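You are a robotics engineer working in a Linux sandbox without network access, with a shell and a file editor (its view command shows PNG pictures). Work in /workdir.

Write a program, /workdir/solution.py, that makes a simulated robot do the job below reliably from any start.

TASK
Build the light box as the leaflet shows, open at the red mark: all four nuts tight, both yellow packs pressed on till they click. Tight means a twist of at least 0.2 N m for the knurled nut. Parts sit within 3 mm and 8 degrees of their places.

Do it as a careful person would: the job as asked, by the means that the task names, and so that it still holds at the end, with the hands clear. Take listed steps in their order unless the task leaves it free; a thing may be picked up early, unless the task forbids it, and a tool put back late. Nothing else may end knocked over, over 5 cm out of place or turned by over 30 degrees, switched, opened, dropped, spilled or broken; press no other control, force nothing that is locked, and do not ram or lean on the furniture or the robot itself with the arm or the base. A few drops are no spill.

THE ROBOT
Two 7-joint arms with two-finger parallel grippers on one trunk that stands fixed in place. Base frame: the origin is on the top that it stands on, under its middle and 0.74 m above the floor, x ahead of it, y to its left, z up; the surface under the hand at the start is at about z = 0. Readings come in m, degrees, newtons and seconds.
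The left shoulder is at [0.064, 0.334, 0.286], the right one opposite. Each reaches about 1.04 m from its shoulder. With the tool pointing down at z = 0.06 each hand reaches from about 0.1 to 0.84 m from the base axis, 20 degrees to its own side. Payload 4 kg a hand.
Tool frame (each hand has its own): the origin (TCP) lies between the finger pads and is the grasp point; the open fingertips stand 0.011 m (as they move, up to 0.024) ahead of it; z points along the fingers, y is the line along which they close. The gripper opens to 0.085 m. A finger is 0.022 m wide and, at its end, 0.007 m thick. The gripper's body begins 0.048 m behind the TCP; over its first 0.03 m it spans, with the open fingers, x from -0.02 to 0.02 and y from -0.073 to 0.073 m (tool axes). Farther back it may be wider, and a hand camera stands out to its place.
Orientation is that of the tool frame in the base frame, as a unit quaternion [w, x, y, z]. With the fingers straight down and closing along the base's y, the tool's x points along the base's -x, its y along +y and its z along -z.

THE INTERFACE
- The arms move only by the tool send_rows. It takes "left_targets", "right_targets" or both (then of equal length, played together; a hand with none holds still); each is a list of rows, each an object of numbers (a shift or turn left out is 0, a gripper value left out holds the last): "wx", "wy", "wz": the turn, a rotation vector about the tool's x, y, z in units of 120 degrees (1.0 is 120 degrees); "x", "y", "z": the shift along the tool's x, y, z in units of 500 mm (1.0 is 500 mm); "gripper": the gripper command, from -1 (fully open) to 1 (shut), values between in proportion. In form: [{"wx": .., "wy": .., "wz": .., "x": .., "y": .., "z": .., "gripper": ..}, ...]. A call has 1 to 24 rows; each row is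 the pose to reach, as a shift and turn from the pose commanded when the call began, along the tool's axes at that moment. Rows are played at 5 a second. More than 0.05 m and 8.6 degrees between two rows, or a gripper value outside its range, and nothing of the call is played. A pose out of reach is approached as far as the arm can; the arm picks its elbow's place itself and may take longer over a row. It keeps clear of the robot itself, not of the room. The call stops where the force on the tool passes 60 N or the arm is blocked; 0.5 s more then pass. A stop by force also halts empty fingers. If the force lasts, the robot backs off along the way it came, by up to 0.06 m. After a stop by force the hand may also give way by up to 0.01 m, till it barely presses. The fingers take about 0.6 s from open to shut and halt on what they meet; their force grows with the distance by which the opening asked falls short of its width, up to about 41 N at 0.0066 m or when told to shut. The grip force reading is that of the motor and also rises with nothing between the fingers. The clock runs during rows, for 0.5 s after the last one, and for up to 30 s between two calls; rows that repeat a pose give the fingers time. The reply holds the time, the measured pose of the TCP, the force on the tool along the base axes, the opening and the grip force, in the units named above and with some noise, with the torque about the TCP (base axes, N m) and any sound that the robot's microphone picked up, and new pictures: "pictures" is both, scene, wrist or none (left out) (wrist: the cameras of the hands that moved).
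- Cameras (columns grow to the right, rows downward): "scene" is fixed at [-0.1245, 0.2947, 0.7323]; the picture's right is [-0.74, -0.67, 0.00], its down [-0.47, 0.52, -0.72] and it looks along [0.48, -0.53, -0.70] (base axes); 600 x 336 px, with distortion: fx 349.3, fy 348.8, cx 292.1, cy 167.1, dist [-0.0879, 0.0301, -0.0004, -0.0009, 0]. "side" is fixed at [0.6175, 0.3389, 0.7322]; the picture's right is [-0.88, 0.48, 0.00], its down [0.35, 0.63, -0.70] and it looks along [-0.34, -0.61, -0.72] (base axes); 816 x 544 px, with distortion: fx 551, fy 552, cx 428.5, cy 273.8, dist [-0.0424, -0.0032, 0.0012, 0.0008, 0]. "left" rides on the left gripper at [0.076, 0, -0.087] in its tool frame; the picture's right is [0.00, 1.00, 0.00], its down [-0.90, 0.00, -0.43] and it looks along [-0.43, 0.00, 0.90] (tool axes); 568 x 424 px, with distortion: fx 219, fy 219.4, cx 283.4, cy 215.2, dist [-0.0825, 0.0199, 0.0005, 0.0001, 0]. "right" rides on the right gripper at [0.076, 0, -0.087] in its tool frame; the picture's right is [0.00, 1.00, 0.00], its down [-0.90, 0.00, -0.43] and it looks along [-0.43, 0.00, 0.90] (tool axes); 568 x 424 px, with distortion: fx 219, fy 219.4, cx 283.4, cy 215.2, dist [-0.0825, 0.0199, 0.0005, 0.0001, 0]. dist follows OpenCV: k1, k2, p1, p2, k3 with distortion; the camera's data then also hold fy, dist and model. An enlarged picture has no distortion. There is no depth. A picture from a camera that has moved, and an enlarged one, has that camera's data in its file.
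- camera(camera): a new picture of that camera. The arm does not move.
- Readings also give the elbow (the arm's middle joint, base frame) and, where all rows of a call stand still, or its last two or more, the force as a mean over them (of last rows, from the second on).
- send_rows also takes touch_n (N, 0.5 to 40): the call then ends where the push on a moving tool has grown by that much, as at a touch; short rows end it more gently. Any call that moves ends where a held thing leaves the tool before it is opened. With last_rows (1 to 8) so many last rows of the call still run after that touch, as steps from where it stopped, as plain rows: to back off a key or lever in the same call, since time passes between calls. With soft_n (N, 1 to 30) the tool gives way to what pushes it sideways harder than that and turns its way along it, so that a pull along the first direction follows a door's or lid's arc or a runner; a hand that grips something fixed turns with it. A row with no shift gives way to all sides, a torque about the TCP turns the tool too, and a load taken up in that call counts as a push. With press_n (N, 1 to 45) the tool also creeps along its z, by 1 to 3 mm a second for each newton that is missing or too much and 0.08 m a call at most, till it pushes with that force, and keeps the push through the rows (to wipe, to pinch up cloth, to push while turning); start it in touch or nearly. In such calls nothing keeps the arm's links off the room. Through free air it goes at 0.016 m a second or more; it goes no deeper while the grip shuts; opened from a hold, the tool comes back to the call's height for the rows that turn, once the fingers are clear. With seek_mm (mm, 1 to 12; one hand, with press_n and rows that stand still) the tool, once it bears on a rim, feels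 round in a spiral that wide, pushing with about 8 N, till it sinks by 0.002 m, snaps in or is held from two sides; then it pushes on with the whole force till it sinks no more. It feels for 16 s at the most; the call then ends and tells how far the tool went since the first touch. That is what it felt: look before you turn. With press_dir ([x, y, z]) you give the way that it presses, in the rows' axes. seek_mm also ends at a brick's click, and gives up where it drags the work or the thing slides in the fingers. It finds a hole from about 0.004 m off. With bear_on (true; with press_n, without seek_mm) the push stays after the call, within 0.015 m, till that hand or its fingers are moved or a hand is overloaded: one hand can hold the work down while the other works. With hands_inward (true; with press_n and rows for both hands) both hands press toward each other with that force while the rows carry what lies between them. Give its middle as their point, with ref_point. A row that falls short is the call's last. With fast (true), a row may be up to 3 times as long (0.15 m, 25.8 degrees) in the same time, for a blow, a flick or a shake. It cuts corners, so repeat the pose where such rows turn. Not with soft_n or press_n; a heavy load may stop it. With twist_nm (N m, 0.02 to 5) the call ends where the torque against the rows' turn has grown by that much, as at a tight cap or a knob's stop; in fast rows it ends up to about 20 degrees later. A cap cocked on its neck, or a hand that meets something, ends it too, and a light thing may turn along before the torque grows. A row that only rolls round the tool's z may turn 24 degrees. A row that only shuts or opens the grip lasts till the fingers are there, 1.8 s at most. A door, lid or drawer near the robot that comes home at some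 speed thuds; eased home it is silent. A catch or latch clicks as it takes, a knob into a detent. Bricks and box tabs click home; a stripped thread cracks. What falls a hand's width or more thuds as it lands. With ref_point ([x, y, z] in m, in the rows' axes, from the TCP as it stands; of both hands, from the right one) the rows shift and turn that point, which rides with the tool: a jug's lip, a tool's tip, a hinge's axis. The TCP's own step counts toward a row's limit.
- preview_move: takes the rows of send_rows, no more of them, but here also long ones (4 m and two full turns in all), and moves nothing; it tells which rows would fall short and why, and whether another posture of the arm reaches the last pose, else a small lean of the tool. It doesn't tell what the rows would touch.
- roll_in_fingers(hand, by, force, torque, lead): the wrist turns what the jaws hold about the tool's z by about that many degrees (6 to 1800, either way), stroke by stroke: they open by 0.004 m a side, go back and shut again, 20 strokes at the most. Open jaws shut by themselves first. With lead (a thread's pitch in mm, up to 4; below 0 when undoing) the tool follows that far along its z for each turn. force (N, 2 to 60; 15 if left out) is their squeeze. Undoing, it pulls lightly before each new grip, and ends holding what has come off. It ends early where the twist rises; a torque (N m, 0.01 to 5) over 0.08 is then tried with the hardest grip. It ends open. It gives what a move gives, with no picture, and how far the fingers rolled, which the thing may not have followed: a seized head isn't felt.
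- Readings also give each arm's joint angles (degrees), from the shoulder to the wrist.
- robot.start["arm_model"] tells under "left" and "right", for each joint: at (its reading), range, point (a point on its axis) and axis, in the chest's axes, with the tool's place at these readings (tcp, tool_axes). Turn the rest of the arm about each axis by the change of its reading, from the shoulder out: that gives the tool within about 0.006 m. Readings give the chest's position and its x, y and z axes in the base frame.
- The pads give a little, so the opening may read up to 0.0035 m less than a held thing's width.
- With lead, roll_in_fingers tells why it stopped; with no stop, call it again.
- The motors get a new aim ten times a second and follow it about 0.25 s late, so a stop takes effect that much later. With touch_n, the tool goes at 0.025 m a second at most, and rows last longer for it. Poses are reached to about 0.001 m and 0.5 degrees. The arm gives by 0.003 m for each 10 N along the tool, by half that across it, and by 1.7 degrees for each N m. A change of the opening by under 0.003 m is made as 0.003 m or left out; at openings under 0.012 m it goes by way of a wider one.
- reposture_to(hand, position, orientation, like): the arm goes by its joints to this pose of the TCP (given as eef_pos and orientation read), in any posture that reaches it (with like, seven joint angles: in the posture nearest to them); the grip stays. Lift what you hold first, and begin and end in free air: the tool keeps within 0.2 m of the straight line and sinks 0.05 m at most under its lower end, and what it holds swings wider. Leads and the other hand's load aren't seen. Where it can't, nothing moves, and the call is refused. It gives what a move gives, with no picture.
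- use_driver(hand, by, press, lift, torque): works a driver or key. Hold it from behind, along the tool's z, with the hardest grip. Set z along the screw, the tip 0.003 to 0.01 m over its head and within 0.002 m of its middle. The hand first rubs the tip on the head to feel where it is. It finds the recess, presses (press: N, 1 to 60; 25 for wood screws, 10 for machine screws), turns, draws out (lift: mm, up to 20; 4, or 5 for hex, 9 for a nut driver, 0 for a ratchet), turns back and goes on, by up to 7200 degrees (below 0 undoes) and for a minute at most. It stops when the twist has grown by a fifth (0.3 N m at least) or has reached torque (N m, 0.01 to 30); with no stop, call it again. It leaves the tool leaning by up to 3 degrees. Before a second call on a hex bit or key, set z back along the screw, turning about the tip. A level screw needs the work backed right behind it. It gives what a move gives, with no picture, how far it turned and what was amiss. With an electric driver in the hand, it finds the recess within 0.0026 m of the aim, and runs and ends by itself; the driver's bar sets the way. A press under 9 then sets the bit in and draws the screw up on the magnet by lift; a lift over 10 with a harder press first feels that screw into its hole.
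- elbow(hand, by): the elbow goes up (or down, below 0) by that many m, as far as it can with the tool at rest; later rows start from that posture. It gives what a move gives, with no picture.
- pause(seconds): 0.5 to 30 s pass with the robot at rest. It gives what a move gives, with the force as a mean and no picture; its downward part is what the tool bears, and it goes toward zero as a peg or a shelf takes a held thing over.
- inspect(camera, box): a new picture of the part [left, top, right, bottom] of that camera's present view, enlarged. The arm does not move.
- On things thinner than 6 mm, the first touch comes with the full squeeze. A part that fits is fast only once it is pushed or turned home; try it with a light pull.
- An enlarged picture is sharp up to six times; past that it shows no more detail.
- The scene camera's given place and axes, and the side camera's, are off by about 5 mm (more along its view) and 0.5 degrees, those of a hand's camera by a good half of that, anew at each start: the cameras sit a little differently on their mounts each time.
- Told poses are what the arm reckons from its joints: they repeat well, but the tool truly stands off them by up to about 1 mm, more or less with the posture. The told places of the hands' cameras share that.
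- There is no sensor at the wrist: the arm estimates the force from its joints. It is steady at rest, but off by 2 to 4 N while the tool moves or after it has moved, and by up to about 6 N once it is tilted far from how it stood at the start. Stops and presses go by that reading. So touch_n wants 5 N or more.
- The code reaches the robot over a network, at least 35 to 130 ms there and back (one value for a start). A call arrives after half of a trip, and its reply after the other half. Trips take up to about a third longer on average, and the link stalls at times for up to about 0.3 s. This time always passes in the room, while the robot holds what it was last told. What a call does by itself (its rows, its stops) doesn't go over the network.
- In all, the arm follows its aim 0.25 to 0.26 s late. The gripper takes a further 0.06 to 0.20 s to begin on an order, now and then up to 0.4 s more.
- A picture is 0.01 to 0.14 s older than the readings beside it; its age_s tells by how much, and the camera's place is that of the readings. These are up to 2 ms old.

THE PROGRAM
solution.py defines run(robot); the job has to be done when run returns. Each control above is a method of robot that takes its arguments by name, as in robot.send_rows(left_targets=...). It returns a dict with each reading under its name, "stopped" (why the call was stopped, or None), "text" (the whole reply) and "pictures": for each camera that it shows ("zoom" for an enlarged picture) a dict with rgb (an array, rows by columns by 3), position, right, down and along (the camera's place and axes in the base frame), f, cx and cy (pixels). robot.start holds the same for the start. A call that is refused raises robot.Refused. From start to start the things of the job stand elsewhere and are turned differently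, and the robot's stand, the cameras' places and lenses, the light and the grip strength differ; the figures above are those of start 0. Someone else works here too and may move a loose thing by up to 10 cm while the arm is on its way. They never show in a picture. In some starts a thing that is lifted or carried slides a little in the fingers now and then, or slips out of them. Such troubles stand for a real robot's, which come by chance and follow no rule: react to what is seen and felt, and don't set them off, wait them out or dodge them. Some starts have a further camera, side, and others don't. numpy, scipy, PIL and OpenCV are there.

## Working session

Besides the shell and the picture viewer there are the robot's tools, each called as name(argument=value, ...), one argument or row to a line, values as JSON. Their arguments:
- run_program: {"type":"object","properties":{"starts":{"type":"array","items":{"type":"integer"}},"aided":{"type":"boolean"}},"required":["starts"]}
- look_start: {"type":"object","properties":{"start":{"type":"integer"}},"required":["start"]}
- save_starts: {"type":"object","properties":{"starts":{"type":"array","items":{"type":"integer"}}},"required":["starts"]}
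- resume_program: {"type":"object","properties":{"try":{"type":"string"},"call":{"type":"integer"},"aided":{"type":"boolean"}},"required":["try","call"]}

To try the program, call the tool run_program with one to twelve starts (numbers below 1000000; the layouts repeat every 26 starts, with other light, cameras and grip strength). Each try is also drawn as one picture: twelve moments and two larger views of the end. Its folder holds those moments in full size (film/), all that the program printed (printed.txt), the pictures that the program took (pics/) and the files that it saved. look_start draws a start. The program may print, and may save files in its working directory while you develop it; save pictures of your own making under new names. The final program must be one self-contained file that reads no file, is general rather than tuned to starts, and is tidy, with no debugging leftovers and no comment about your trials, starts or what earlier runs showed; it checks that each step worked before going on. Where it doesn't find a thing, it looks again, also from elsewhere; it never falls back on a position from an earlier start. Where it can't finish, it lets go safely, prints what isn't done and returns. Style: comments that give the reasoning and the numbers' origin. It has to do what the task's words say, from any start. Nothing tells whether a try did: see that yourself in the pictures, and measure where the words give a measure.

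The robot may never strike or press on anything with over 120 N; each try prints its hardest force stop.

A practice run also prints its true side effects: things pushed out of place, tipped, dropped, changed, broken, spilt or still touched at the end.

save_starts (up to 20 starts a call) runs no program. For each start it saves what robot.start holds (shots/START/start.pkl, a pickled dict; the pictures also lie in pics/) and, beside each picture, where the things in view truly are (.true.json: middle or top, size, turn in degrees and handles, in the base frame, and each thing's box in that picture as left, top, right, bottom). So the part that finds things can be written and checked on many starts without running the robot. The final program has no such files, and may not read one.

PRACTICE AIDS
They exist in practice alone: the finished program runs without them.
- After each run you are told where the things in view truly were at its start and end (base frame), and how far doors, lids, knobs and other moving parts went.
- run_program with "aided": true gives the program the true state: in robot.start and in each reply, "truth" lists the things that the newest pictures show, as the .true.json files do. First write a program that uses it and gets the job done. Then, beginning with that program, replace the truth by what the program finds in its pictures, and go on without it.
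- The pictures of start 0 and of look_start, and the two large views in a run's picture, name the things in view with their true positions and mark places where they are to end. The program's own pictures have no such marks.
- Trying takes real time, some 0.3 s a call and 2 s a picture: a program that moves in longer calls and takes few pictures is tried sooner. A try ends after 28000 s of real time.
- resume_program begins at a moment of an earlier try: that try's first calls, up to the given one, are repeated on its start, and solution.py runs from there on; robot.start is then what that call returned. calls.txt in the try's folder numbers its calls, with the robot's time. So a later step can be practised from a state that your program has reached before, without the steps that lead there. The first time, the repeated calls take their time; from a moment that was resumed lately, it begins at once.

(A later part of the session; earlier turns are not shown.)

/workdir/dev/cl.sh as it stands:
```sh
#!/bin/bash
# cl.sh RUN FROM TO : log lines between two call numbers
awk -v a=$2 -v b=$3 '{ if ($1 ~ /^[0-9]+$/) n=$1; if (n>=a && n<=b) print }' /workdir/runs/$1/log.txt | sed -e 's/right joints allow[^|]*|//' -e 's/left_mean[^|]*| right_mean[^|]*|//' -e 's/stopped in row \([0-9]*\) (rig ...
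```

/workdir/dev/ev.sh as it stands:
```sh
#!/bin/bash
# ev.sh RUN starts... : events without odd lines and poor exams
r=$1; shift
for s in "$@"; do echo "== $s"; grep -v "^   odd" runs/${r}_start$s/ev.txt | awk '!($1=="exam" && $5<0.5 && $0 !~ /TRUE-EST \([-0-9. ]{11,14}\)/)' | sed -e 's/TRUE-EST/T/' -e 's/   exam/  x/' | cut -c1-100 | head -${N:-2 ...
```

```bash
cd /workdir && N=40 dev/ev.sh 036 10 8 1; ls runs/036_start10 runs/036_start10/ck | head -60; cat dev/ck.py; cat dev/layouts.txt | head -30
```

```text
== 10
30 puck: the puck isn't where it was
71 puck: no puck is in sight that the hand can get at
116 puck: no puck is in sight that the hand can get at
159 puck: no puck is in sight that the hand can get at
204 puck: no puck is in sight that the hand can get at
243 puck: no puck is in sight that the hand can get at
287 puck: no puck is in sight that the hand can get at
326 puck: no puck is in sight that the hand can get at
  x 111 puck q 0.64 (-12.0 -188.9 18.8) tilt 5 T (-4.0 1.9 -6.8) tilt 0
369 puck: the puck isn't where it was
415 puck: no puck is in sight that the hand can get at
416 not done: puck, post, post, post, post, backdrop, diffuser, diffuser, rail, rail, light bar, lig
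== 8
488 pack: INJECTED box (495.0 -23.4 195.2)
  x 126 pack q 0.67 (494.3 -22.8 156.4) tilt 3 T (5.7 -3.2 -16.4) tilt 0
554 pack: INJECTED rise (134.2 -283.5 189.5)
  x 138 pack q 0.88 (85.5 -274.4 11.1) tilt 6 
571 pack: the hand can't get at the pack
585 pack: the hand can't get at the pack
600 pack: the hand can't get at the pack
614 pack: the hand can't get at the pack
629 pack: the hand can't get at the pack
644 pack: the hand can't get at the pack
658 pack: the hand can't get at the pack
673 pack: the hand can't get at the pack
687 pack: the hand can't get at the pack
688 not done: pack
== 1
149 backdrop: no backdrop is in sight that the hand can get at
  x 39 backdrop q 0.88 (496.5 17.0 59.4) tilt 3 T (-0.5 1.0 -0.4) tilt 2
223 diffuser: no diffuser is in sight that the hand can get at
  x 56 diffuser q 0.96 (456.1 14.4 58.8) tilt 2 T (-0.1 0.6 0.2) tilt 2
374 nut: the nut isn't where it was
  x 97 nut q 0.94 (308.8 -321.9 9.3) tilt 1 T (0.2 0.9 -1.3) tilt 0
506 nut: the hand can't get at the nut
520 nut: the hand can't get at the nut
534 nut: the hand can't get at the nut
560 nut: the part slipped out of the jaws
  x 129 nut/2 q 0.77 (290.1 -358.4 8.2) tilt 2 T (0.9 0.4 -0.2) tilt 180
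  x 134 nut/1 q 0.58 (181.9 16.2 13.1) tilt 0 T (-0.9 1.8 -0.1) tilt 90
618 nut: the part slipped out of the jaws
  x 139 nut/2 q 0.81 (254.5 12.2 8.4) tilt 2 
  x 144 nut/1 q 0.63 (159.8 58.1 12.8) tilt 1 T (-0.8 0.9 0.2) tilt 90
  x 151 nut q 0.79 (179.1 -21.5 8.5) tilt 1 T (-0.1 1.5 -0.5) tilt 0
755 pack: INJECTED rise (136.9 -523.4 119.9)
  x 165 pack q 0.85 (187.0 -545.8 10.8) tilt 2 
821 pack: INJECTED rise (321.3 -407.6 113.6)
  x 177 pack q 0.99 (322.0 -409.0 10.8) tilt 1 
869 the light box is built
runs/036_start10:
calls.txt
ck
ev.txt
exam102.pkl
exam105.pkl
exam108.pkl
exam111.pkl
exam115.pkl
exam118.pkl
exam12.pkl
exam121.pkl
exam124.pkl
exam127.pkl
exam15.pkl
exam16.pkl
exam19.pkl
exam22.pkl
exam25.pkl
exam28.pkl
exam31.pkl
exam34.pkl
exam37.pkl
exam40.pkl
exam43.pkl
exam46.pkl
exam48.pkl
exam51.pkl
exam54.pkl
exam57.pkl
exam6.pkl
exam60.pkl
exam63.pkl
exam66.pkl
exam69.pkl
exam72.pkl
exam75.pkl
exam78.pkl
exam81.pkl
exam84.pkl
exam87.pkl
exam9.pkl
exam90.pkl
exam93.pkl
exam96.pkl
exam99.pkl
film
film.png
fits
log.txt
pics
printed.txt
solution.py
views130.pkl
views16.pkl
views174.pkl
views219.pkl
views257.pkl
views302.pkl
views340.pkl
exec(open('/workdir/dev/util.py').read()); exec(src()); exec(open('/workdir/dev/log.py').read().replace("def say(*a): open('log.txt','a').write(","def say(*a): sys.stdout.write("))
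print=_print; fit=_fit
def ck(run,n):
    class Up(pickle.Unpickler):
        def persistent_load(s,p): return KINDS[p[1]] if p[0]=='kind' else LEAFLET[p[1]] if p[0]=='step' else None
    _,d=Up(io.BytesIO(zlib.decompress(open(f'/workdir/runs/{run}/ck/{n}.pkl','rb').read()))).load()
    w=Builder.__new__(Builder); w.__dict__.update(d)
    w.room.least_gap=.002; w.furniture=getattr(w,'furniture',None)
    for c in {w.room.clutter,w.furniture}-{None}: c.gaps=c.gaps*.002
    return w
def heights(w):
    h=(w.room.clutter.gaps<=0).sum(2); im=cv2.applyColorMap(np.uint8(h*4),cv2.COLORMAP_TURBO); im[h==0]=0
    return cv2.resize(im[::-1,::-1],None,fx=3,fy=3,interpolation=0)
def views_of(f):
    d,op=pickle.load(open(f,'rb')); vs=[]
    for x in d:
        v=View.__new__(View); v.__dict__.update(x); v.rgb=np.float32(v.rgb); v._slopes={}; v.blockers=[(finger_shape(op if isinstance(op,float) else op[0]),x['hand'])]; vs.append(v)
    return vs,op
def exam(f):
    vs,(op,wood,kn,pose,bodies,truth)=views_of(f)
    return vs,wood,Thing(KINDS[kn],pose),[(KINDS[k].shape,T) for k,T in bodies],truth
def picmap(r):
    calls=[int(l.split()[0]) for l in open(r+'/calls.txt') if l.split()[-1] in('inspect','camera')]
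    for ref in [int(l.split()[0]) for l in open(r+'/log.txt') if ' REFUSED ' in l]: calls=[c+(c>=ref) for c in calls]
    pics=sorted((f for f in glob.glob(r+'/pics/*.png') if not f.split('/')[-1].startswith('000')),key=lambda f:int(f.split('/')[-1].split('_')[0]))
    return dict(zip(calls,pics))
== start 0 L [0.3748, -0.0294, 0.3495] R [0.276, -0.3679, 0.2898] chest [0.0, -0.0001, 0.2857] ['scene', 'right', 'left', 'side']
   backdrop panel 0.478,0.052,0.059 y-78 [0.164, 0.003, 0.108]
   diffuser panel 0.400,0.035,0.059 y-78 | 0.439,0.043,0.059 y-78 [0.114, 0.003, 0.108]
   grooved post 0.420,-0.524,0.065 y-92 | 0.422,-0.454,0.065 y-92 | 0.484,-0.526,0.065 y-92 | 0.486,-0.456,0.065 y-92 [0.024, 0.024, 0.11]
   knurled nut 0.207,-0.362,0.008 y105 | 0.248,-0.434,0.008 y54 | 0.269,-0.382,0.008 y88 [0.027, 0.026, 0.016]
   light bar 0.152,-0.117,0.008 y86 | 0.298,-0.238,0.020 y-91 [0.204, 0.024, 0.016]
   light box base 0.426,-0.219,0.078 y-93 [0.21, 0.16, 0.156]
   sample puck 0.318,-0.583,0.012 y-4 [0.05, 0.05, 0.024]
   top rail 0.232,0.046,0.016 y-82 | 0.287,0.054,0.016 y-82 [0.154, 0.024, 0.008]
== start 1 L [0.5435, -0.0036, 0.3081] R [0.3796, -0.4992, 0.3073] chest [-0.0, 0.0002, 0.2858] ['scene', 'right', 'left', 'side']
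   backdrop panel 0.496,0.018,0.059 y-86 [0.164, 0.003, 0.108]
   diffuser panel 0.416,0.013,0.059 y-86 | 0.456,0.015,0.059 y-86 [0.114, 0.003, 0.108]
   grooved post 0.408,-0.490,0.065 y-90 | 0.408,-0.420,0.065 y-90 | 0.472,-0.490,0.065 y-90 | 0.472,-0.420,0.065 y-90 [0.024, 0.024, 0.11]
   knurled nut 0.143,-0.374,0.008 y174 | 0.196,-0.423,0.008 y-49 | 0.255,-0.363,0.008 y-104 [0.027, 0.026, 0.016]
   light bar 0.212,-0.214,0.020 y-69 | 0.263,-0.195,0.020 y-69 [0.204, 0.024, 0.016]
   light box base 0.414,-0.236,0.078 y-87 [0.21, 0.16, 0.156]
   sample puck 0.598,-0.515,0.012 y-166 [0.05, 0.05, 0.024]
   top rail 0.253,0.055,0.016 y-90 | 0.309,0.054,0.016 y-90 [0.154, 0.024, 0.008]
== start 2 L [0.5366, -0.0866, 0.2968] R [0.4744, -0.5161, 0.279] chest [0.0001, 0.0, 0.2858] ['scene', 'right', 'left', 'side']
   backdrop panel 0.468,0.004,0.059 y-87 [0.164, 0.003, 0.108]
   diffuser panel 0.388,0.000,0.059 y-87 | 0.428,0.002,0.059 y-87 [0.114, 0.003, 0.108]
   grooved post 0.415,-0.467,0.065 y-103 | 0.430,-0.399,0.065 y-103 | 0.477,-0.481,0.065 y-103 | 0.492,-0.413,0.065 y-103 [0.024, 0.024, 0.11]
   knurled nut 0.222,-0.394,0.008 y129 | 0.274,-0.414,0.008 y87 | 0.288,-0.359,0.008 y-35 [0.027, 0.026, 0.016]
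   light bar 0.154,-0.452,0.008 y-81 | 0.171,-0.139,0.008 y81 [0.204, 0.024, 0.016]
   light box base 0.424,-0.240,0.078 y84 [0.21, 0.16, 0.156]
   sample puck 0.346,-0.577,0.012 y-131 [0.05, 0.05, 0.024]
   top rail 0.258,0.006,0.016 y-97 | 0.314,0.000,0.016 y-97 [0.154, 0.024, 0.008]
== start 3 L [0.5424, -0.0335, 0.2967] R [0.3981, -0.4847, 0.2685] chest [0.0001, 0.0, 0.2858] ['scene', 'right', 'left', 'side']
   backdrop panel 0.481,0.014,0.059 y-102 [0.164, 0.003, 0.108]
   diffuser panel 0.403,0.031,0.059 y-102 | 0.442,0.022,0.059 y-102 [0.114, 0.003, 0.108]
```

```bash
cd /workdir && sed -n 1,75p runs/036_start10/log.txt | cut -c1-230
```

```text
1 repo 0  t 7.8 p 395.5 -371.6 350.2 F [-0.2, 0.1, 0.2] w 85.3 0.1  
2 repo 0  t 15.5 p 420.0 -169.9 350.6 F [0.8, 1.5, -0.5] w 85.3 0.1  
4 repo 0  t 17.8 p 449.7 -294.5 350.1 F [0.5, -0.4, -1.9] w 85.3 0.1  
6 repo 0  t 20.5 p 450.1 -23.9 350.3 F [-0.3, 0.4, -0.6] w 85.3 0.2  
8 repo 0  t 22.2 p 420.0 80.0 349.6 F [-1.5, 0.3, 0.8] w 85.3 0.0  
10 repo 0  t 24.4 p 219.7 79.4 349.5 F [-0.1, 1.6, -0.9] w 85.3 0.0  
12 repo 0  t 26.1 p 219.8 -24.2 349.7 F [0.2, 0.1, -1.7] w 85.3 0.1  
14 repo 0  t 29.8 p 320.0 -294.2 349.9 F [-1.5, 1.3, 0.3] w 85.3 0.1  
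17 repo 0  t 38.9 p 428.2 -19.7 219.0 F [-1.4, 1.1, -0.3] w 85.3 0.1  
  FIT 0 calibrate pic 18 q 0.98 n 118 (-1.7 -6.3 -3.6 0.0 0.0 0.0)
19 repo 0  t 44.3 p 428.2 -19.7 219.1 F [0.3, 0.8, -1.5] w 85.3 0.1  
  FIT 1 calibrate pic 20 q 0.97 n 116 (-0.3 -0.9 -3.8 0.0 0.0 0.0)
21 repo 0  t 49.8 p 428.6 -19.9 218.9 F [-0.1, 0.6, -2.4] w 85.3 0.2  
  FIT 2 calibrate pic 22 q 0.98 n 118 (-5.6 0.6 -3.4 0.0 0.0 0.0)
23 repo 0  t 55.4 p 429.2 -19.6 218.7 F [-1.9, 0.9, -1.2] w 85.3 0.1  
  FIT 3 calibrate pic 24 q 0.94 n 118 (-6.8 -5.4 -3.1 0.0 0.0 0.1)
SURVEY base [425.9 -16.0 0.0 -92.5°] wall -0.450 mount (-3.0 3.7 -2.2 0.0 -0.0 -0.0) post[427.2 -252.0 10.0 87.2°] post[493.1 -184.2 10.0 88.2°] post[429.2 -182.1 10.0 87.6°] post[490.8 -254.1 10.0 86.8°] backdrop[466.8 239.2 5.0 
CHECKPOINT 24 STEP 0 puck
  PLAN puck (49.5 -205.8 12.0) cost 6.6
TAKE puck [49.5 -205.8 0.0 45.0°] lean 30 at (6.5 0.0 32.7) turn 0 0
25 send 1 grip -0.51 t 75.3 p 429.2 -19.5 218.7 F [-2.1, 0.9, -1.1] w 64.5 0.0  
26 repo 0  t 83.7 p 53.9 -201.6 221.3 F [0.4, 1.5, -1.7] w 64.0 0.0  
  FIT 4 measure pic 27 q 0.93 n 90 (-1.7 1.3 0.0 0.0 0.0 0.0)
28 send 1  t 84.7 p 51.8 -201.6 221.1 F [0.8, 0.8, -1.2] w 64.0 0.0  
29 send 8 touch_n=12 t 91.0 p 51.7 -201.9 77.8 F [-0.3, 0.3, -2.5] w 64.0 0.0  
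  FIT 5 measure pic 30 q 0.21 n 90 (-1.0 2.8 0.0 0.0 0.0 0.0)
PRINT puck: the puck isn't where it was
31 repo 0  t 92.0 p 51.8 -201.8 77.8 F [-0.2, 0.3, -2.4] w 64.0 0.1  
32 send 10  t 94.6 p 52.2 -202.3 221.8 F [-1.6, -0.1, -2.0] w 64.5 0.0  
33 repo 0  t 98.1 p 430.4 -285.9 349.9 F [-2.0, 2.7, -2.0] w 64.0 0.2  
35 repo 0  t 100.7 p 429.2 -15.2 349.8 F [-0.6, 0.0, -0.4] w 64.0 0.1  
37 repo 0  t 102.4 p 399.8 95.3 350.3 F [-1.7, 0.7, -0.5] w 64.5 0.0  
39 repo 0  t 104.6 p 199.2 95.0 349.9 F [0.8, 1.3, -1.4] w 64.5 0.1  
41 repo 0  t 106.3 p 199.3 -15.6 350.1 F [0.0, 0.6, -1.6] w 64.5 0.1  
43 repo 0  t 110.0 p 299.6 -285.5 350.1 F [-0.5, 1.6, -1.2] w 64.0 0.2  
HUNT puck q 0.91 (-13.5 -189.3 12.8) tilt 4; puck/1 q 0.70 (536.9 139.6 38.1) tilt 5; puck/1 q 0.60 (550.7 -73.3 53.3) tilt 4; puck q 0.56 (553.6 -191.4 30.6) tilt 11; puck q 0.54 (602.0 -127.7 24.2) tilt 14;
46 repo 0  t 122.8 p 498.3 -64.5 224.6 F [-0.7, 1.8, -0.9] w 64.5 0.1  
48 repo 0  t 125.2 p 303.1 47.8 224.7 F [-0.2, 0.4, -1.4] w 64.0 0.1  
50 repo 0  t 128.7 p 290.4 -102.2 224.6 F [-0.8, 0.0, -2.9] w 64.0 0.1  
EXAMINE [6, 7, 8] puck q 1.00 (426.8 -15.8 20.0) tilt 0 -> puck q 0.00 (426.1 -16.3 5.4) tilt 7
52 repo 0  t 134.8 p 532.7 86.8 224.8 F [-1.9, -0.2, -1.7] w 64.5 0.0  
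54 repo 0  t 136.7 p 417.1 199.2 224.2 F [-0.3, 0.7, -1.5] w 64.0 0.0  
56 repo 0  t 140.2 p 398.6 47.6 224.3 F [0.8, 1.2, -0.8] w 64.0 0.1  
EXAMINE [9, 10, 11] puck/1 q 0.50 (536.9 139.6 38.1) tilt 5 -> puck/1 q 0.36 (541.0 144.1 38.9) tilt 2
58 repo 0  t 160.1 p 529.5 -55.7 224.1 F [-0.3, 1.5, 0.1] w 64.0 0.1  
60 repo 0  t 161.9 p 413.9 57.2 225.0 F [1.7, 0.5, -0.2] w 64.0 0.0  
62 repo 0  t 165.2 p 411.3 -92.7 224.8 F [-0.1, 1.1, -0.9] w 64.0 0.1  
EXAMINE [12, 13, 14] puck/1 q 0.50 (543.4 -15.0 31.3) tilt 2 -> puck/1 q 0.33 (546.8 -35.6 29.0) tilt 7
64 repo 0  t 188.5 p 207.0 -125.1 224.9 F [-1.0, 1.7, -1.7] w 64.5 0.0  
EXAMINE [15] puck/1 q 0.46 (21.7 -177.5 41.2) tilt 10 -> puck/1 q 0.00 (11.2 -177.0 48.2) tilt 26
66 repo 0  t 198.7 p 482.9 -107.4 224.6 F [0.2, 1.2, -1.3] w 64.0 0.1  
68 repo 0  t 200.4 p 418.2 5.3 224.4 F [-0.6, -0.6, -1.6] w 64.0 0.0  
70 repo 0  t 203.6 p 421.6 -144.7 224.4 F [1.3, 0.1, -1.0] w 64.0 0.0  
EXAMINE [16, 17, 18] puck/1 q 0.40 (550.7 -73.3 53.3) tilt 4 -> puck/1 q 0.47 (586.4 -89.3 68.8) tilt 2
SURVEY base [426.8 -15.8 0.0 -92.5°] wall -0.450 mount (-3.0 3.7 -2.2 0.0 -0.0 -0.0) post[427.2 -252.0 10.0 87.2°] post[493.1 -184.2 10.0 88.2°] post[429.2 -182.1 10.0 87.6°] post[490.8 -254.1 10.0 86.8°] backdrop[466.8 239.2 5.0 
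CHECKPOINT 71 STEP 0 puck
PRINT puck: no puck is in sight that the hand can get at
72 repo 0  t 216.7 p 421.9 -144.4 224.4 F [1.3, -0.3, -0.9] w 64.5 0.1  
73 repo 0  t 220.4 p 457.7 -323.4 350.3 F [-1.1, 2.2, -1.5] w 64.5 0.0  
75 repo 0  t 223.0 p 457.4 -53.3 349.6 F [0.4, 0.8, -1.4] w 64.0 0.0  
77 repo 0  t 224.5 p 427.7 56.4 349.8 F [-1.8, 1.2, -0.3] w 64.0 0.1  
79 repo 0  t 226.5 p 227.0 55.8 349.8 F [-1.5, 0.6, -0.1] w 64.5 0.0  
81 repo 0  t 228.2 p 227.4 -54.1 350.0 F [-0.2, 2.3, 0.0] w 64.5 0.1  
83 repo 0  t 230.9 p 382.4 -212.9 259.9 F [0.5, 1.7, -0.5] w 64.0 0.0  
84 repo 0  t 234.6 p 227.1 -323.9 349.5 F [-1.0, 1.9, -1.8] w 64.5 0.1  
HUNT puck q 0.92 (-14.1 -189.2 12.0) tilt 3; puck/1 q 0.69 (542.9 136.5 61.7) tilt 8; puck/1 q 0.62 (552.4 -73.5 57.8) tilt 2; puck/1 q 0.55 (595.1 -92.4 34.6) tilt 3; puck q 0.55 (554.6 -190.8 29.0) tilt 11;
87 repo 0  t 248.3 p 497.9 -64.5 224.3 F [1.7, 2.2, -1.8] w 64.5 0.1  
89 repo 0  t 250.6 p 302.8 48.5 224.9 F [-0.4, 0.1, -0.3] w 64.5 0.1  
91 repo 0  t 253.9 p 290.1 -102.3 224.1 F [-1.7, 1.4, -1.9] w 64.5 0.0  
EXAMINE [19, 20, 21] puck q 1.00 (426.4 -15.7 20.0) tilt 0 -> puck q 0.00 (425.7 -16.3 5.2) tilt 6
93 repo 0  t 260.0 p 537.9 84.6 226.0 F [0.2, 0.5, -0.3] w 64.0 0.1  
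95 repo 0  t 261.8 p 422.5 196.9 225.9 F [-1.0, 0.3, -1.8] w 64.0 0.0  
97 repo 0  t 265.3 p 405.6 45.9 226.7 F [-0.9, 2.4, -1.7] w 64.0 0.0  
EXAMINE [22, 23, 24] puck/1 q 0.49 (542.9 136.5 61.7) tilt 8 -> puck/1 q 0.40 (564.4 141.5 40.2) tilt 2
99 repo 0  t 283.9 p 484.4 -108.2 224.7 F [-1.1, 0.5, 0.7] w 64.5 0.0  
```

View /workdir/runs/036_start10/film.png

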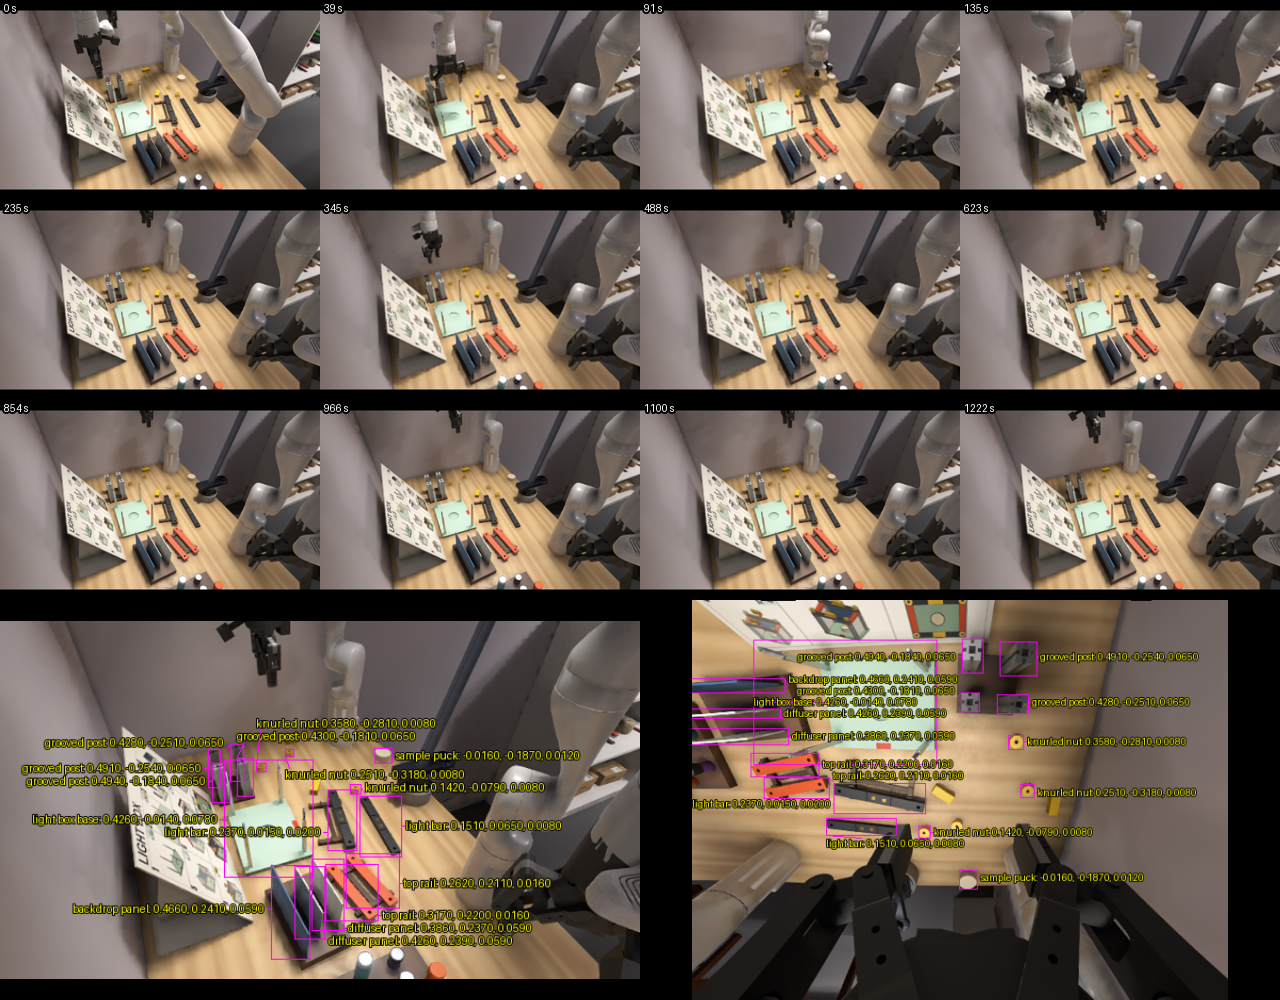

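```bash
cd /workdir && dev/cl.sh 036_start10 340 370 200 | grep -v '^3[45][0-9] repo' | head -40; grep -n "EXAMINE\|PLAN\|TAKE" runs/036_start1/log.txt | cut -c1-200 | sed -n 1,30p; grep SURVEY runs/036_start1/log.txt | head -1
```

```text
EXAMINE [102, 103, 104] puck q 1.00 (426.7 -15.9 20.0) tilt 0 -> puck q 0.00 (425.8 -16.4 5.4) tilt 5
EXAMINE [105, 106, 107] puck/1 q 0.49 (537.9 119.3 35.7) tilt 1 -> puck/1 q 0.40 (532.3 111.7 46.3) tilt 11
EXAMINE [108, 109, 110] puck q 0.41 (599.3 -129.2 25.4) tilt 7 -> puck/1 q 0.38 (582.5 -131.8 56.3) tilt 9
361 repo 0  t 1048.3 p 120.4 -76.3 224.4 F [-1.6, 1.3, -2.9] w 64.0 0.0  
EXAMINE [111, 112] puck/1 q 0.39 (35.8 -166.1 57.5) tilt 11 -> puck q 0.64 (-12.0 -188.9 18.8) tilt 5 TRUE-EST (-4.0 1.9 -6.8) tilt 0
SURVEY base [426.7 -15.9 0.0 -92.5°] wall -0.450 mount (-3.0 3.7 -2.2 0.0 -0.0 -0.0) post[427.2 -252.0 10.0 87.2°] post[493.1 -184.2 10.0 88.2°] post[429.2 -182.1 10.0 87.6°] post[490.8 -254.1 10.0 86
CHECKPOINT 362 STEP 0 puck
  PLAN puck (-14.5 -189.1 29.4) cost 5.7
TAKE puck [-18.9 -192.2 18.7 44.2°] lean 6 at (1.4 0.0 31.0) turn 0 0
363 send 1 grip -0.51 t 1059.3 p 120.8 -76.6 224.4 F [-1.6, 1.2, -2.9] w 64.0 0.1  
364 repo 0  t 1061.8 p 383.0 -213.3 260.3 F [-0.2, 2.1, -1.0] w 64.0 0.0  
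365 repo 0  t 1070.7 p -4.2 -185.6 220.8 F [-0.5, 0.5, -1.4] w 64.0 0.1  
  FIT 113 measure pic 366 q 0.70 n 48 (6.5 1.1 0.0 0.0 0.0 0.0)
367 send 1  t 1071.6 p -1.2 -180.6 221.1 F [-1.2, 0.2, -3.2] w 64.5 0.1  
368 send 7 touch_n=12 t 1077.5 p -1.2 -181.0 88.1 F [-2.4, -1.0, 0.2] w 64.0 0.1  
  FIT 114 measure pic 369 q 0.33 n 87 (3.2 -1.9 -0.0 0.0 0.0 0.0)
PRINT puck: the puck isn't where it was
370 repo 0  t 1078.8 p -1.1 -180.9 88.2 F [-2.5, -1.0, 0.2] w 64.0 0.0  
19:  PLAN puck (598.4 -516.5 12.0) cost 3.8
20:TAKE puck [598.4 -516.5 0.0 -60.0°] lean -0 at (0.0 0.0 30.0) turn 0 0
52:  PLAN post (472.0 -421.0 65.0) cost 4.6
53:  PLAN post (471.9 -491.1 65.0) cost 4.7
54:  PLAN post (408.0 -420.5 65.0) cost 4.7
55:  PLAN post (407.8 -490.7 65.0) cost 4.8
56:TAKE post [472.0 -421.0 10.0 -0.8°] lean -0 at (0.0 0.0 101.9) turn 0 0
87:  PLAN post (471.9 -491.1 65.0) cost 4.2
88:  PLAN post (408.0 -420.5 65.0) cost 4.4
89:  PLAN post (407.8 -490.7 65.0) cost 4.5
90:TAKE post [471.9 -491.1 10.0 -0.9°] lean -0 at (0.0 0.0 101.9) turn 0 0
121:  PLAN post (408.0 -420.5 65.0) cost 5.1
122:  PLAN post (407.8 -490.7 65.0) cost 5.2
123:TAKE post [408.0 -420.5 10.0 -0.9°] lean -6 at (-1.7 0.0 102.9) turn 0 0
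154:  PLAN post (407.8 -490.7 65.0) cost 4.4
155:TAKE post [407.8 -490.7 10.0 -1.3°] lean -0 at (0.0 0.0 101.9) turn 0 0
198:EXAMINE [39, 40, 41] backdrop q 0.77 (497.0 16.8 57.6) tilt 2 -> backdrop q 0.88 (496.5 17.0 59.4) tilt 3 TRUE-EST (-0.5 1.0 -0.4) tilt 2
201:  PLAN backdrop (496.5 17.0 59.4) cost 1.3
202:TAKE backdrop [499.1 17.1 5.5 94.0°] lean -0 at (20.0 0.0 92.0) turn 0 0
234:  PLAN diffuser (417.0 11.8 58.9) cost 0.5
235:TAKE diffuser [419.4 11.9 5.0 94.2°] lean -0 at (0.0 0.0 92.0) turn 0 0
280:EXAMINE [56, 57, 58] diffuser q 0.93 (456.9 14.9 57.9) tilt 3 -> diffuser q 0.96 (456.1 14.4 58.8) tilt 2 TRUE-EST (-0.1 0.6 0.2) tilt 2
283:  PLAN diffuser (456.1 14.4 58.8) cost 7.3
284:TAKE diffuser [458.3 14.4 4.8 94.0°] lean -0 at (0.0 0.0 92.0) turn 0 0
318:  PLAN rail (309.7 53.2 16.0) cost 0.3
319:  PLAN rail (253.6 53.7 16.0) cost 0.3
320:TAKE rail [253.6 53.7 12.0 89.5°] lean -0 at (0.0 0.0 24.4) turn 0 0
350:  PLAN rail (309.7 53.2 16.0) cost 0.6
351:TAKE rail [309.7 53.2 12.0 89.6°] lean -0 at (0.0 0.0 24.4) turn 0 0
381:  PLAN light bar (213.1 -214.2 18.0) cost 3.6
SURVEY base [413.4 -237.3 0.0 -87.3°] wall -0.648 mount (-0.4 0.8 2.6 0.1 0.2 0.1) post[472.0 -421.0 10.0 -0.8°] post[471.9 -491.1 10.0 -0.9°] post[408.0 -420.5 10.0 89.1°] post[407.8 -490.7 10.0 88.7°] diffuser[419.4 11.9 5.0 94.2°] diffuser[458.9 14.3 5.0 94.4°] rail[309.7 53.2 12.0 89.6°] rail[253.6 53.7 12.0 89.5°] light bar[213.1 -214.2 12.0 110.4°] light bar[264.0 -195.4 12.0 110.4°] puck[598.4 -516.5 0.0 0.0°] pack[133.3 -524.9 0.0 167.2°] pack[331.3 -402.1 0.0 87.4°] nut[196.0 -423.3 0.0 0.0°] nut[143.1 -374.2 0.0 0.0°] nut[193.1 -357.6 0.0 0.0°] nut[256.1 -363.7 0.0 0.0°]
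```

```bash
cd /workdir && cat dev/t_why2.py dev/t_cover.py dev/t_det.py; ls runs; ls shots | head -50
```

```text
exec(open('/workdir/dev/ck.py').read())
say=lambda *a:None
w=ck(sys.argv[1],int(sys.argv[2])); room=w.room; room.bumps=[]
t=[t for t in room.loose if kname(t.kind)==sys.argv[3]][0]; k=t.kind
print(mm(t.middle),[ (kname(x.kind),short(x.pose)) for x in room.loose],short(room.base))
for turn in range(0,360,30):
    row=[]
    for lean in (-48,-36,-24,-12,0,12,24,36,48):
        g=Grip(k,lean,0,0); low=t.gripped@rot('z',turn)@g.coming; high=raised(low,g.load)
        way=[above(low,z) for z in np.arange(0,high[2,3]-low[2,3]+.02,.02)]
        gap,d=room.clearance(way,g.opening,(),but=t)
        row.append('%d%d %3.0f/%3.0f'%(g.fits,reachable(low) and reachable(high),gap*1e3,d*1e3))
    print('%4d'%yaw_of(t.pose@rot('z',turn)),*row,sep='|')
exec(open('/workdir/dev/util.py').read()); exec(src())
rng=np.random.default_rng(int(sys.argv[2]) if len(sys.argv)>2 else 0)
kind=globals()[sys.argv[1]]; N=int(sys.argv[3]) if len(sys.argv)>3 else 60
class A:
    holding=None; opening=.04; n=0
    def reposture(s,T): s.aim=T; s.n+=1
    def move(s,T,*a): s.aim=T
lost=0; hops=[]
bad=0;relay=0;t0=time.time()
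for i in range(N):
    r=Room(); wall=rng.choice([-.45,-.55,-.65,-.75]); r.wall=wall+.004; r.base=flat(.42,wall+.425,0,-90)
    while True:
        T=flat(rng.uniform(.03,.55),wall+rng.uniform(0,.33),0,rng.uniform(0,180)); P=apply(T,np.vstack([kind.corners*k for k in np.linspace(0,1,9)]))
        if P[:,1].min()>wall+.012 and r.fixed[0].distance(P).min()>.012 and (np.abs(apply(inv(r.base),P)[:,:2])-[.105,.08]).max(1).min()>.02: break
    t=Thing(kind,T); r.loose=[t]
    place=[s for s in LEAFLET if s.kind is kind][0].place
    c,p=r.plan(t,[r.base@place])
    if p is None:
        relay+=1
        c,p=r.plan(t,[flat(.33,wall+.2,0,a) for a in (0,45,90,135)],SKEWS if 'SKEWS' in globals() and not kind.round else (0,15,-15,30,-30,45,-45) if not kind.round else (0,))
        if p is None: bad+=1; print('  wall %.2f'%wall,'x %.0f y-wall %.0f y %.0f yaw %.0f'%(T[0,3]*1e3,(T[1,3]-wall)*1e3,T[1,3]*1e3,yaw_of(T)),'col %.0f'%(1e3*np.linalg.norm(T[:2,3]-SHOULDER[:2])),flush=True)
    if p:
        w=Worker.__new__(Worker); w.room=r; w.arm=A(); w.arm.aim=raised(hand_pose(r.base[:3,3],azimuth(r.base[:3,3])+rng.uniform(-150,150))); g=p[0]; w.arm.opening=g.opening
        try:
            w.travel(p[1]@g.coming); w.held=t; w.grasp=g.shut; w.arm.holding=w.arm.opening=g.span; r.loose=[]; w.travel(p[2]@g.shut); hops.append(w.arm.n)
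        except Trouble: lost+=1; print('  LOST',w.arm.holding,'wall %.2f'%wall,T[:2,3],yaw_of(T),posture(raised(p[1]@g.coming)))
print('lost',lost,np.bincount(hops),kind.name,N,'relay',relay,'bad',bad,'%.0fs'%(time.time()-t0))
exec(open('/workdir/dev/ck.py').read())
say=lambda *a:None
for run in sys.argv[2:]:
    run=run[5:]
    f=sorted(glob.glob(f'runs/{run}/views*.pkl'),key=lambda s:int(s.split('views')[-1][:-4]))[0]
    n=min(int(x[:-4]) for x in os.listdir(f'runs/{run}/ck')); w=ck(run,n); vs,_=views_of(f)
    for v in vs: v.mount=w.mount
    k=KINDS[sys.argv[1]]; old=[t for t in w.room.loose if t.kind is k]
    new=detect(vs,w.wood,k,len(old)+2,[Thing(BASE,w.room.base)]+[t for t in w.room.loose if t.kind is not k])
    print(run,len(old),*['%.2f/%.0f'%(t.quality,1e3*min(apart(t.pose,o.pose) for o in old)) for t in new],flush=True)
002_start1
004_start1
005_start1
006_start1
007_start1
008_start1
008_start10
008_start12
008_start13
008_start2
008_start24
008_start6
008_start9
009_start9
010_start9
011_start9
012_start9
013_start9
014_start9
015_start9
016_start9
017_start9
018_start9
019_start9
020_start9
021_start26
021_start27
021_start28
021_start29
021_start30
021_start31
021_start32
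021_start33
021_start34
021_start35
021_start36
021_start37
022_start0
022_start9
023_start0
023_start10
023_start12
023_start13
023_start2
023_start3
023_start5
023_start9
024_start0
024_start12
024_start16
024_start2
024_start5
024_start7
025_start1
025_start10
025_start13
025_start2
025_start3
025_start4
025_start6
025_start9
026_start11
026_start14
026_start15
026_start17
026_start18
026_start19
026_start20
026_start21
026_start7
026_start8
027_start6
028_start6
029_start6
030_start1
030_start2
030_start6
030_start9
031_start11
031_start14
031_start15
031_start5
031_start7
031_start8
032_start16
032_start17
032_start18
032_start19
032_start20
032_start21
033_start0
033_start1
033_start10
033_start11
033_start2
033_start3
033_start4
033_start5
033_start6
033_start7
033_start8
033_start9
034_start12
034_start13
034_start16
034_start17
034_start18
034_start19
034_start20
034_start21
034_start22
034_start23
034_start24
034_start25
035_start1
035_start2
035_start20
035_start5
036_start0
036_start1
036_start10
036_start11
036_start2
036_start3
036_start4
036_start5
036_start6
036_start7
036_start8
036_start9
0
1
10
11
12
13
14
15
16
17
18
19
2
20
21
22
23
24
25
3
4
5
6
7
8
9
```

```bash
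cd /workdir && ls runs/036_start8/ck | sort -n | tail -12 | tr '\n' ' '; python dev/t_why2.py 036_start8 571 pack; ls runs/036_start1/ck | sort -n | tr '\n' ' '; python dev/t_why2.py 036_start1 506 nut
```

```text
509.pkl 539.pkl 554.pkl 571.pkl 585.pkl 600.pkl 614.pkl 629.pkl 644.pkl 658.pkl 673.pkl 687.pkl (85.5 -274.4 11.1) [('pack', '[86.5 -274.8 1.2 157.3°]')] [434.8 -23.9 0.0 -90.2°]
 157|10 -31/ -8|10 -38/-20|10 -53/-26|10 -117/-26|10 -200/-26|10 -101/-26|10 -38/-38|10 -33/-56|11 -27/-56
-172|10 -24/ 20|10 -24/ 15|10 -43/  2|10 -128/-12|10 -186/-24|10 -94/-26|10 -68/-34|10 -57/-46|10 -50/-46
-142|10 -15/ 26|10 -19/ 21|10 -38/ -5|10 -119/-29|10 -174/-48|10 -77/-56|10 -62/-50|10 -79/-74|10 -119/-74
-112|10 -10/ 32|10 -19/ 19|10 -47/ -7|10 -109/-39|10 -171/-61|10 -81/-74|10 -246/-256|10 -275/-80|10 -292/-104
 -82|10 -92/-56|10 -82/  4|10 -56/-11|10 -104/-35|10 -181/-60|10 -93/-68|10 -337/-80|10 -336/-74|10 -326/-124
 -52|10 -51/-32|10 -53/-26|10 -49/-32|10 -103/-22|10 -199/-48|10 -72/-44|10 -143/-46|10 -169/-48|10 -192/-80
 -22|10 -27/-56|10 -33/-56|10 -38/-38|10 -101/-26|10 -200/-26|10 -117/-26|10 -49/-26|10 -38/-20|10 -31/ -8
   7|10 -50/-46|10 -57/-46|10 -68/-34|10 -94/-26|10 -186/-22|10 -128/ -6|10 -43/  2|10 -24/ 15|11 -24/ 20
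  37|10 -119/-74|10 -79/-74|10 -62/-50|10 -77/-44|10 -174/-18|10 -119/  2|10 -38/ 20|10 -16/ 26|11 -15/ 26
  67|10 -292/-104|10 -275/-80|10 -246/-256|10 -81/-74|10 -171/-30|10 -109/  6|10 -23/ 28|10 -10/ 30|11 -10/ 32
  97|10 -326/-124|10 -336/-74|10 -337/-80|10 -93/-68|10 -181/-32|10 -104/ -6|10 -56/ 14|11 -82/  4|11 -92/-56
 127|10 -192/-80|10 -169/-54|10 -143/-46|10 -72/-44|10 -199/-26|10 -103/ -8|10 -49/-32|10 -53/-26|11 -51/-32
24.pkl 49.pkl 74.pkl 99.pkl 124.pkl 149.pkl 169.pkl 196.pkl 223.pkl 244.pkl 272.pkl 296.pkl 320.pkl 344.pkl 368.pkl 395.pkl 432.pkl 469.pkl 506.pkl 520.pkl 534.pkl 548.pkl 581.pkl 639.pkl 739.pkl 755.pkl 775.pkl 805.pkl 821.pkl 841.pkl (308.8 -321.9 9.3) [('pack', '[133.3 -524.9 0.0 167.2°]'), ('pack', '[331.3 -402.1 0.0 87.4°]'), ('nut', '[308.9 -321.9 1.3 0.2°]')] [413.0 -237.2 0.0 -87.2°]
   0|10 -215/-66|10 -53/-24|10 -17/ 30|10 -23/ 90|10 -26/121|11 -38/103|11 -46/ 72|11 -46/ 40|11 -44/-18
  30|10 -167/-172|10 -60/-64|10 -13/ 52|10 -24/100|10 -22/123|11 -34/ 97|11 -46/ 78|11 -41/ 48|11 -28/  4
  60|10 -59/ 64|10   2/112|10  -6/112|10 -21/124|10 -21/145|11 -25/127|11 -39/114|11 -42/ 96|11 -40/ 82
  90|10  -5/ 34|10  -7/ 82|10 -16/140|11 -18/142|10 -19/142|11 -19/139|11 -18/117|11 -30/ 99|11 -31/ 87
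 120|10 -17/ 64|11 -18/112|11 -30/142|11 -23/142|10 -15/142|10 -14/117|10 -17/ 87|10 -11/ 65|11  -6/ 41
 150|10 -23/ 48|10 -31/ 92|10 -42/122|11 -34/144|10 -27/122|10  -8/ 92|10   6/ 74|10   6/ 56|10   7/ 38
-179|10 -44/-18|10 -46/ 40|10 -46/104|10 -38/133|10 -28/105|10  -7/ 84|10   4/ 30|10 -53/-24|10 -215/-66
-149|10 -27/  4|10 -41/ 64|10 -46/106|11 -34/138|10 -28/115|10  -8/ 84|10   7/ 52|10 -60/-64|10 -167/-172
-119|10 -40/ 94|11 -42/118|11 -39/128|11 -25/148|10 -21/126|10  -8/112|10   0/106|10   2/110|10 -59/ 64
 -89|10 -24/102|10 -20/124|11 -18/138|11 -19/142|10 -19/142|11 -18/142|11 -16/140|11  -7/ 82|11  -5/ 34
 -59|11  -6/ 80|10 -11/106|10 -17/132|10 -14/136|10 -15/144|11 -23/142|11 -30/138|11 -18/112|11 -17/ 64
 -29|10   7/ 38|10   6/ 56|10 -15/ 78|10 -17/110|10 -14/135|11 -34/117|11 -42/ 90|11 -31/ 62|11 -23/ 38
```

```bash
cd /workdir && cat runs/034_start*/ev.txt runs/036_start*/ev.txt runs/032_start*/ev.txt | grep -v '^   \|INJECTED' | sed 's/^[0-9]* //' | sort | uniq -c | sort -rn | cut -c1-120; grep -l "isn't where it was$" runs/03[246]_start*/ev.txt | wc -l; ls -d runs/03[246]_start* | wc -l
```

```text
     21 post: no post is in sight that the hand can get at
     18 nut: no nut is in sight that the hand can get at
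     13 post: the fingers met something at the post
     13 pack: the pack didn't click
     10 the light box is built
      9 rail: the hand can't get at the rail
      9 pack: the hand can't get at the pack
      9 nut: the part slipped out of the jaws
      8 puck: no puck is in sight that the hand can get at
      8 post: the part slipped out of the jaws
      7 pack: the part slipped out of the jaws
      7 pack: the jaws didn't close on the pack
      6 nut: the jaws didn't close on the nut
      6 nut: the hand can't get at the nut
      5 nut: the hand met something above the nut
      3 light bar: the part slipped out of the jaws
      2 rail: the part slipped out of the jaws
      2 puck: the puck isn't where it was
      2 puck: the part slipped out of the jaws
      2 puck: the hand can't get at the puck
      2 pack: the pack lay on its side
      2 pack: no pack is in sight that the hand can get at
      2 nut: the nut isn't where it was
      2 diffuser: no diffuser is in sight that the hand can get at
      1 puck: the puck isn't seen in its place
      1 puck: the fingers met something at the puck
      1 post: the post isn't seen in its place
      1 post: the post doesn't go into its place
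      1 post: the arm was stopped on its way
      1 pack: the pack isn't where it was
      1 pack: the hand was stopped on its way up
      1 pack: reposture_to was refused: it found no way there; nothing moved
      1 nut: the nut isn't where it was set down
      1 nut: reposture_to was refused: it found no way there; nothing moved
      1 not done: puck, post, post, post, post, backdrop, diffuser, diffuser, rail, rail, light bar, light bar, nut, nut
      1 not done: pack
      1 backdrop: no backdrop is in sight that the hand can get at
4
30
```

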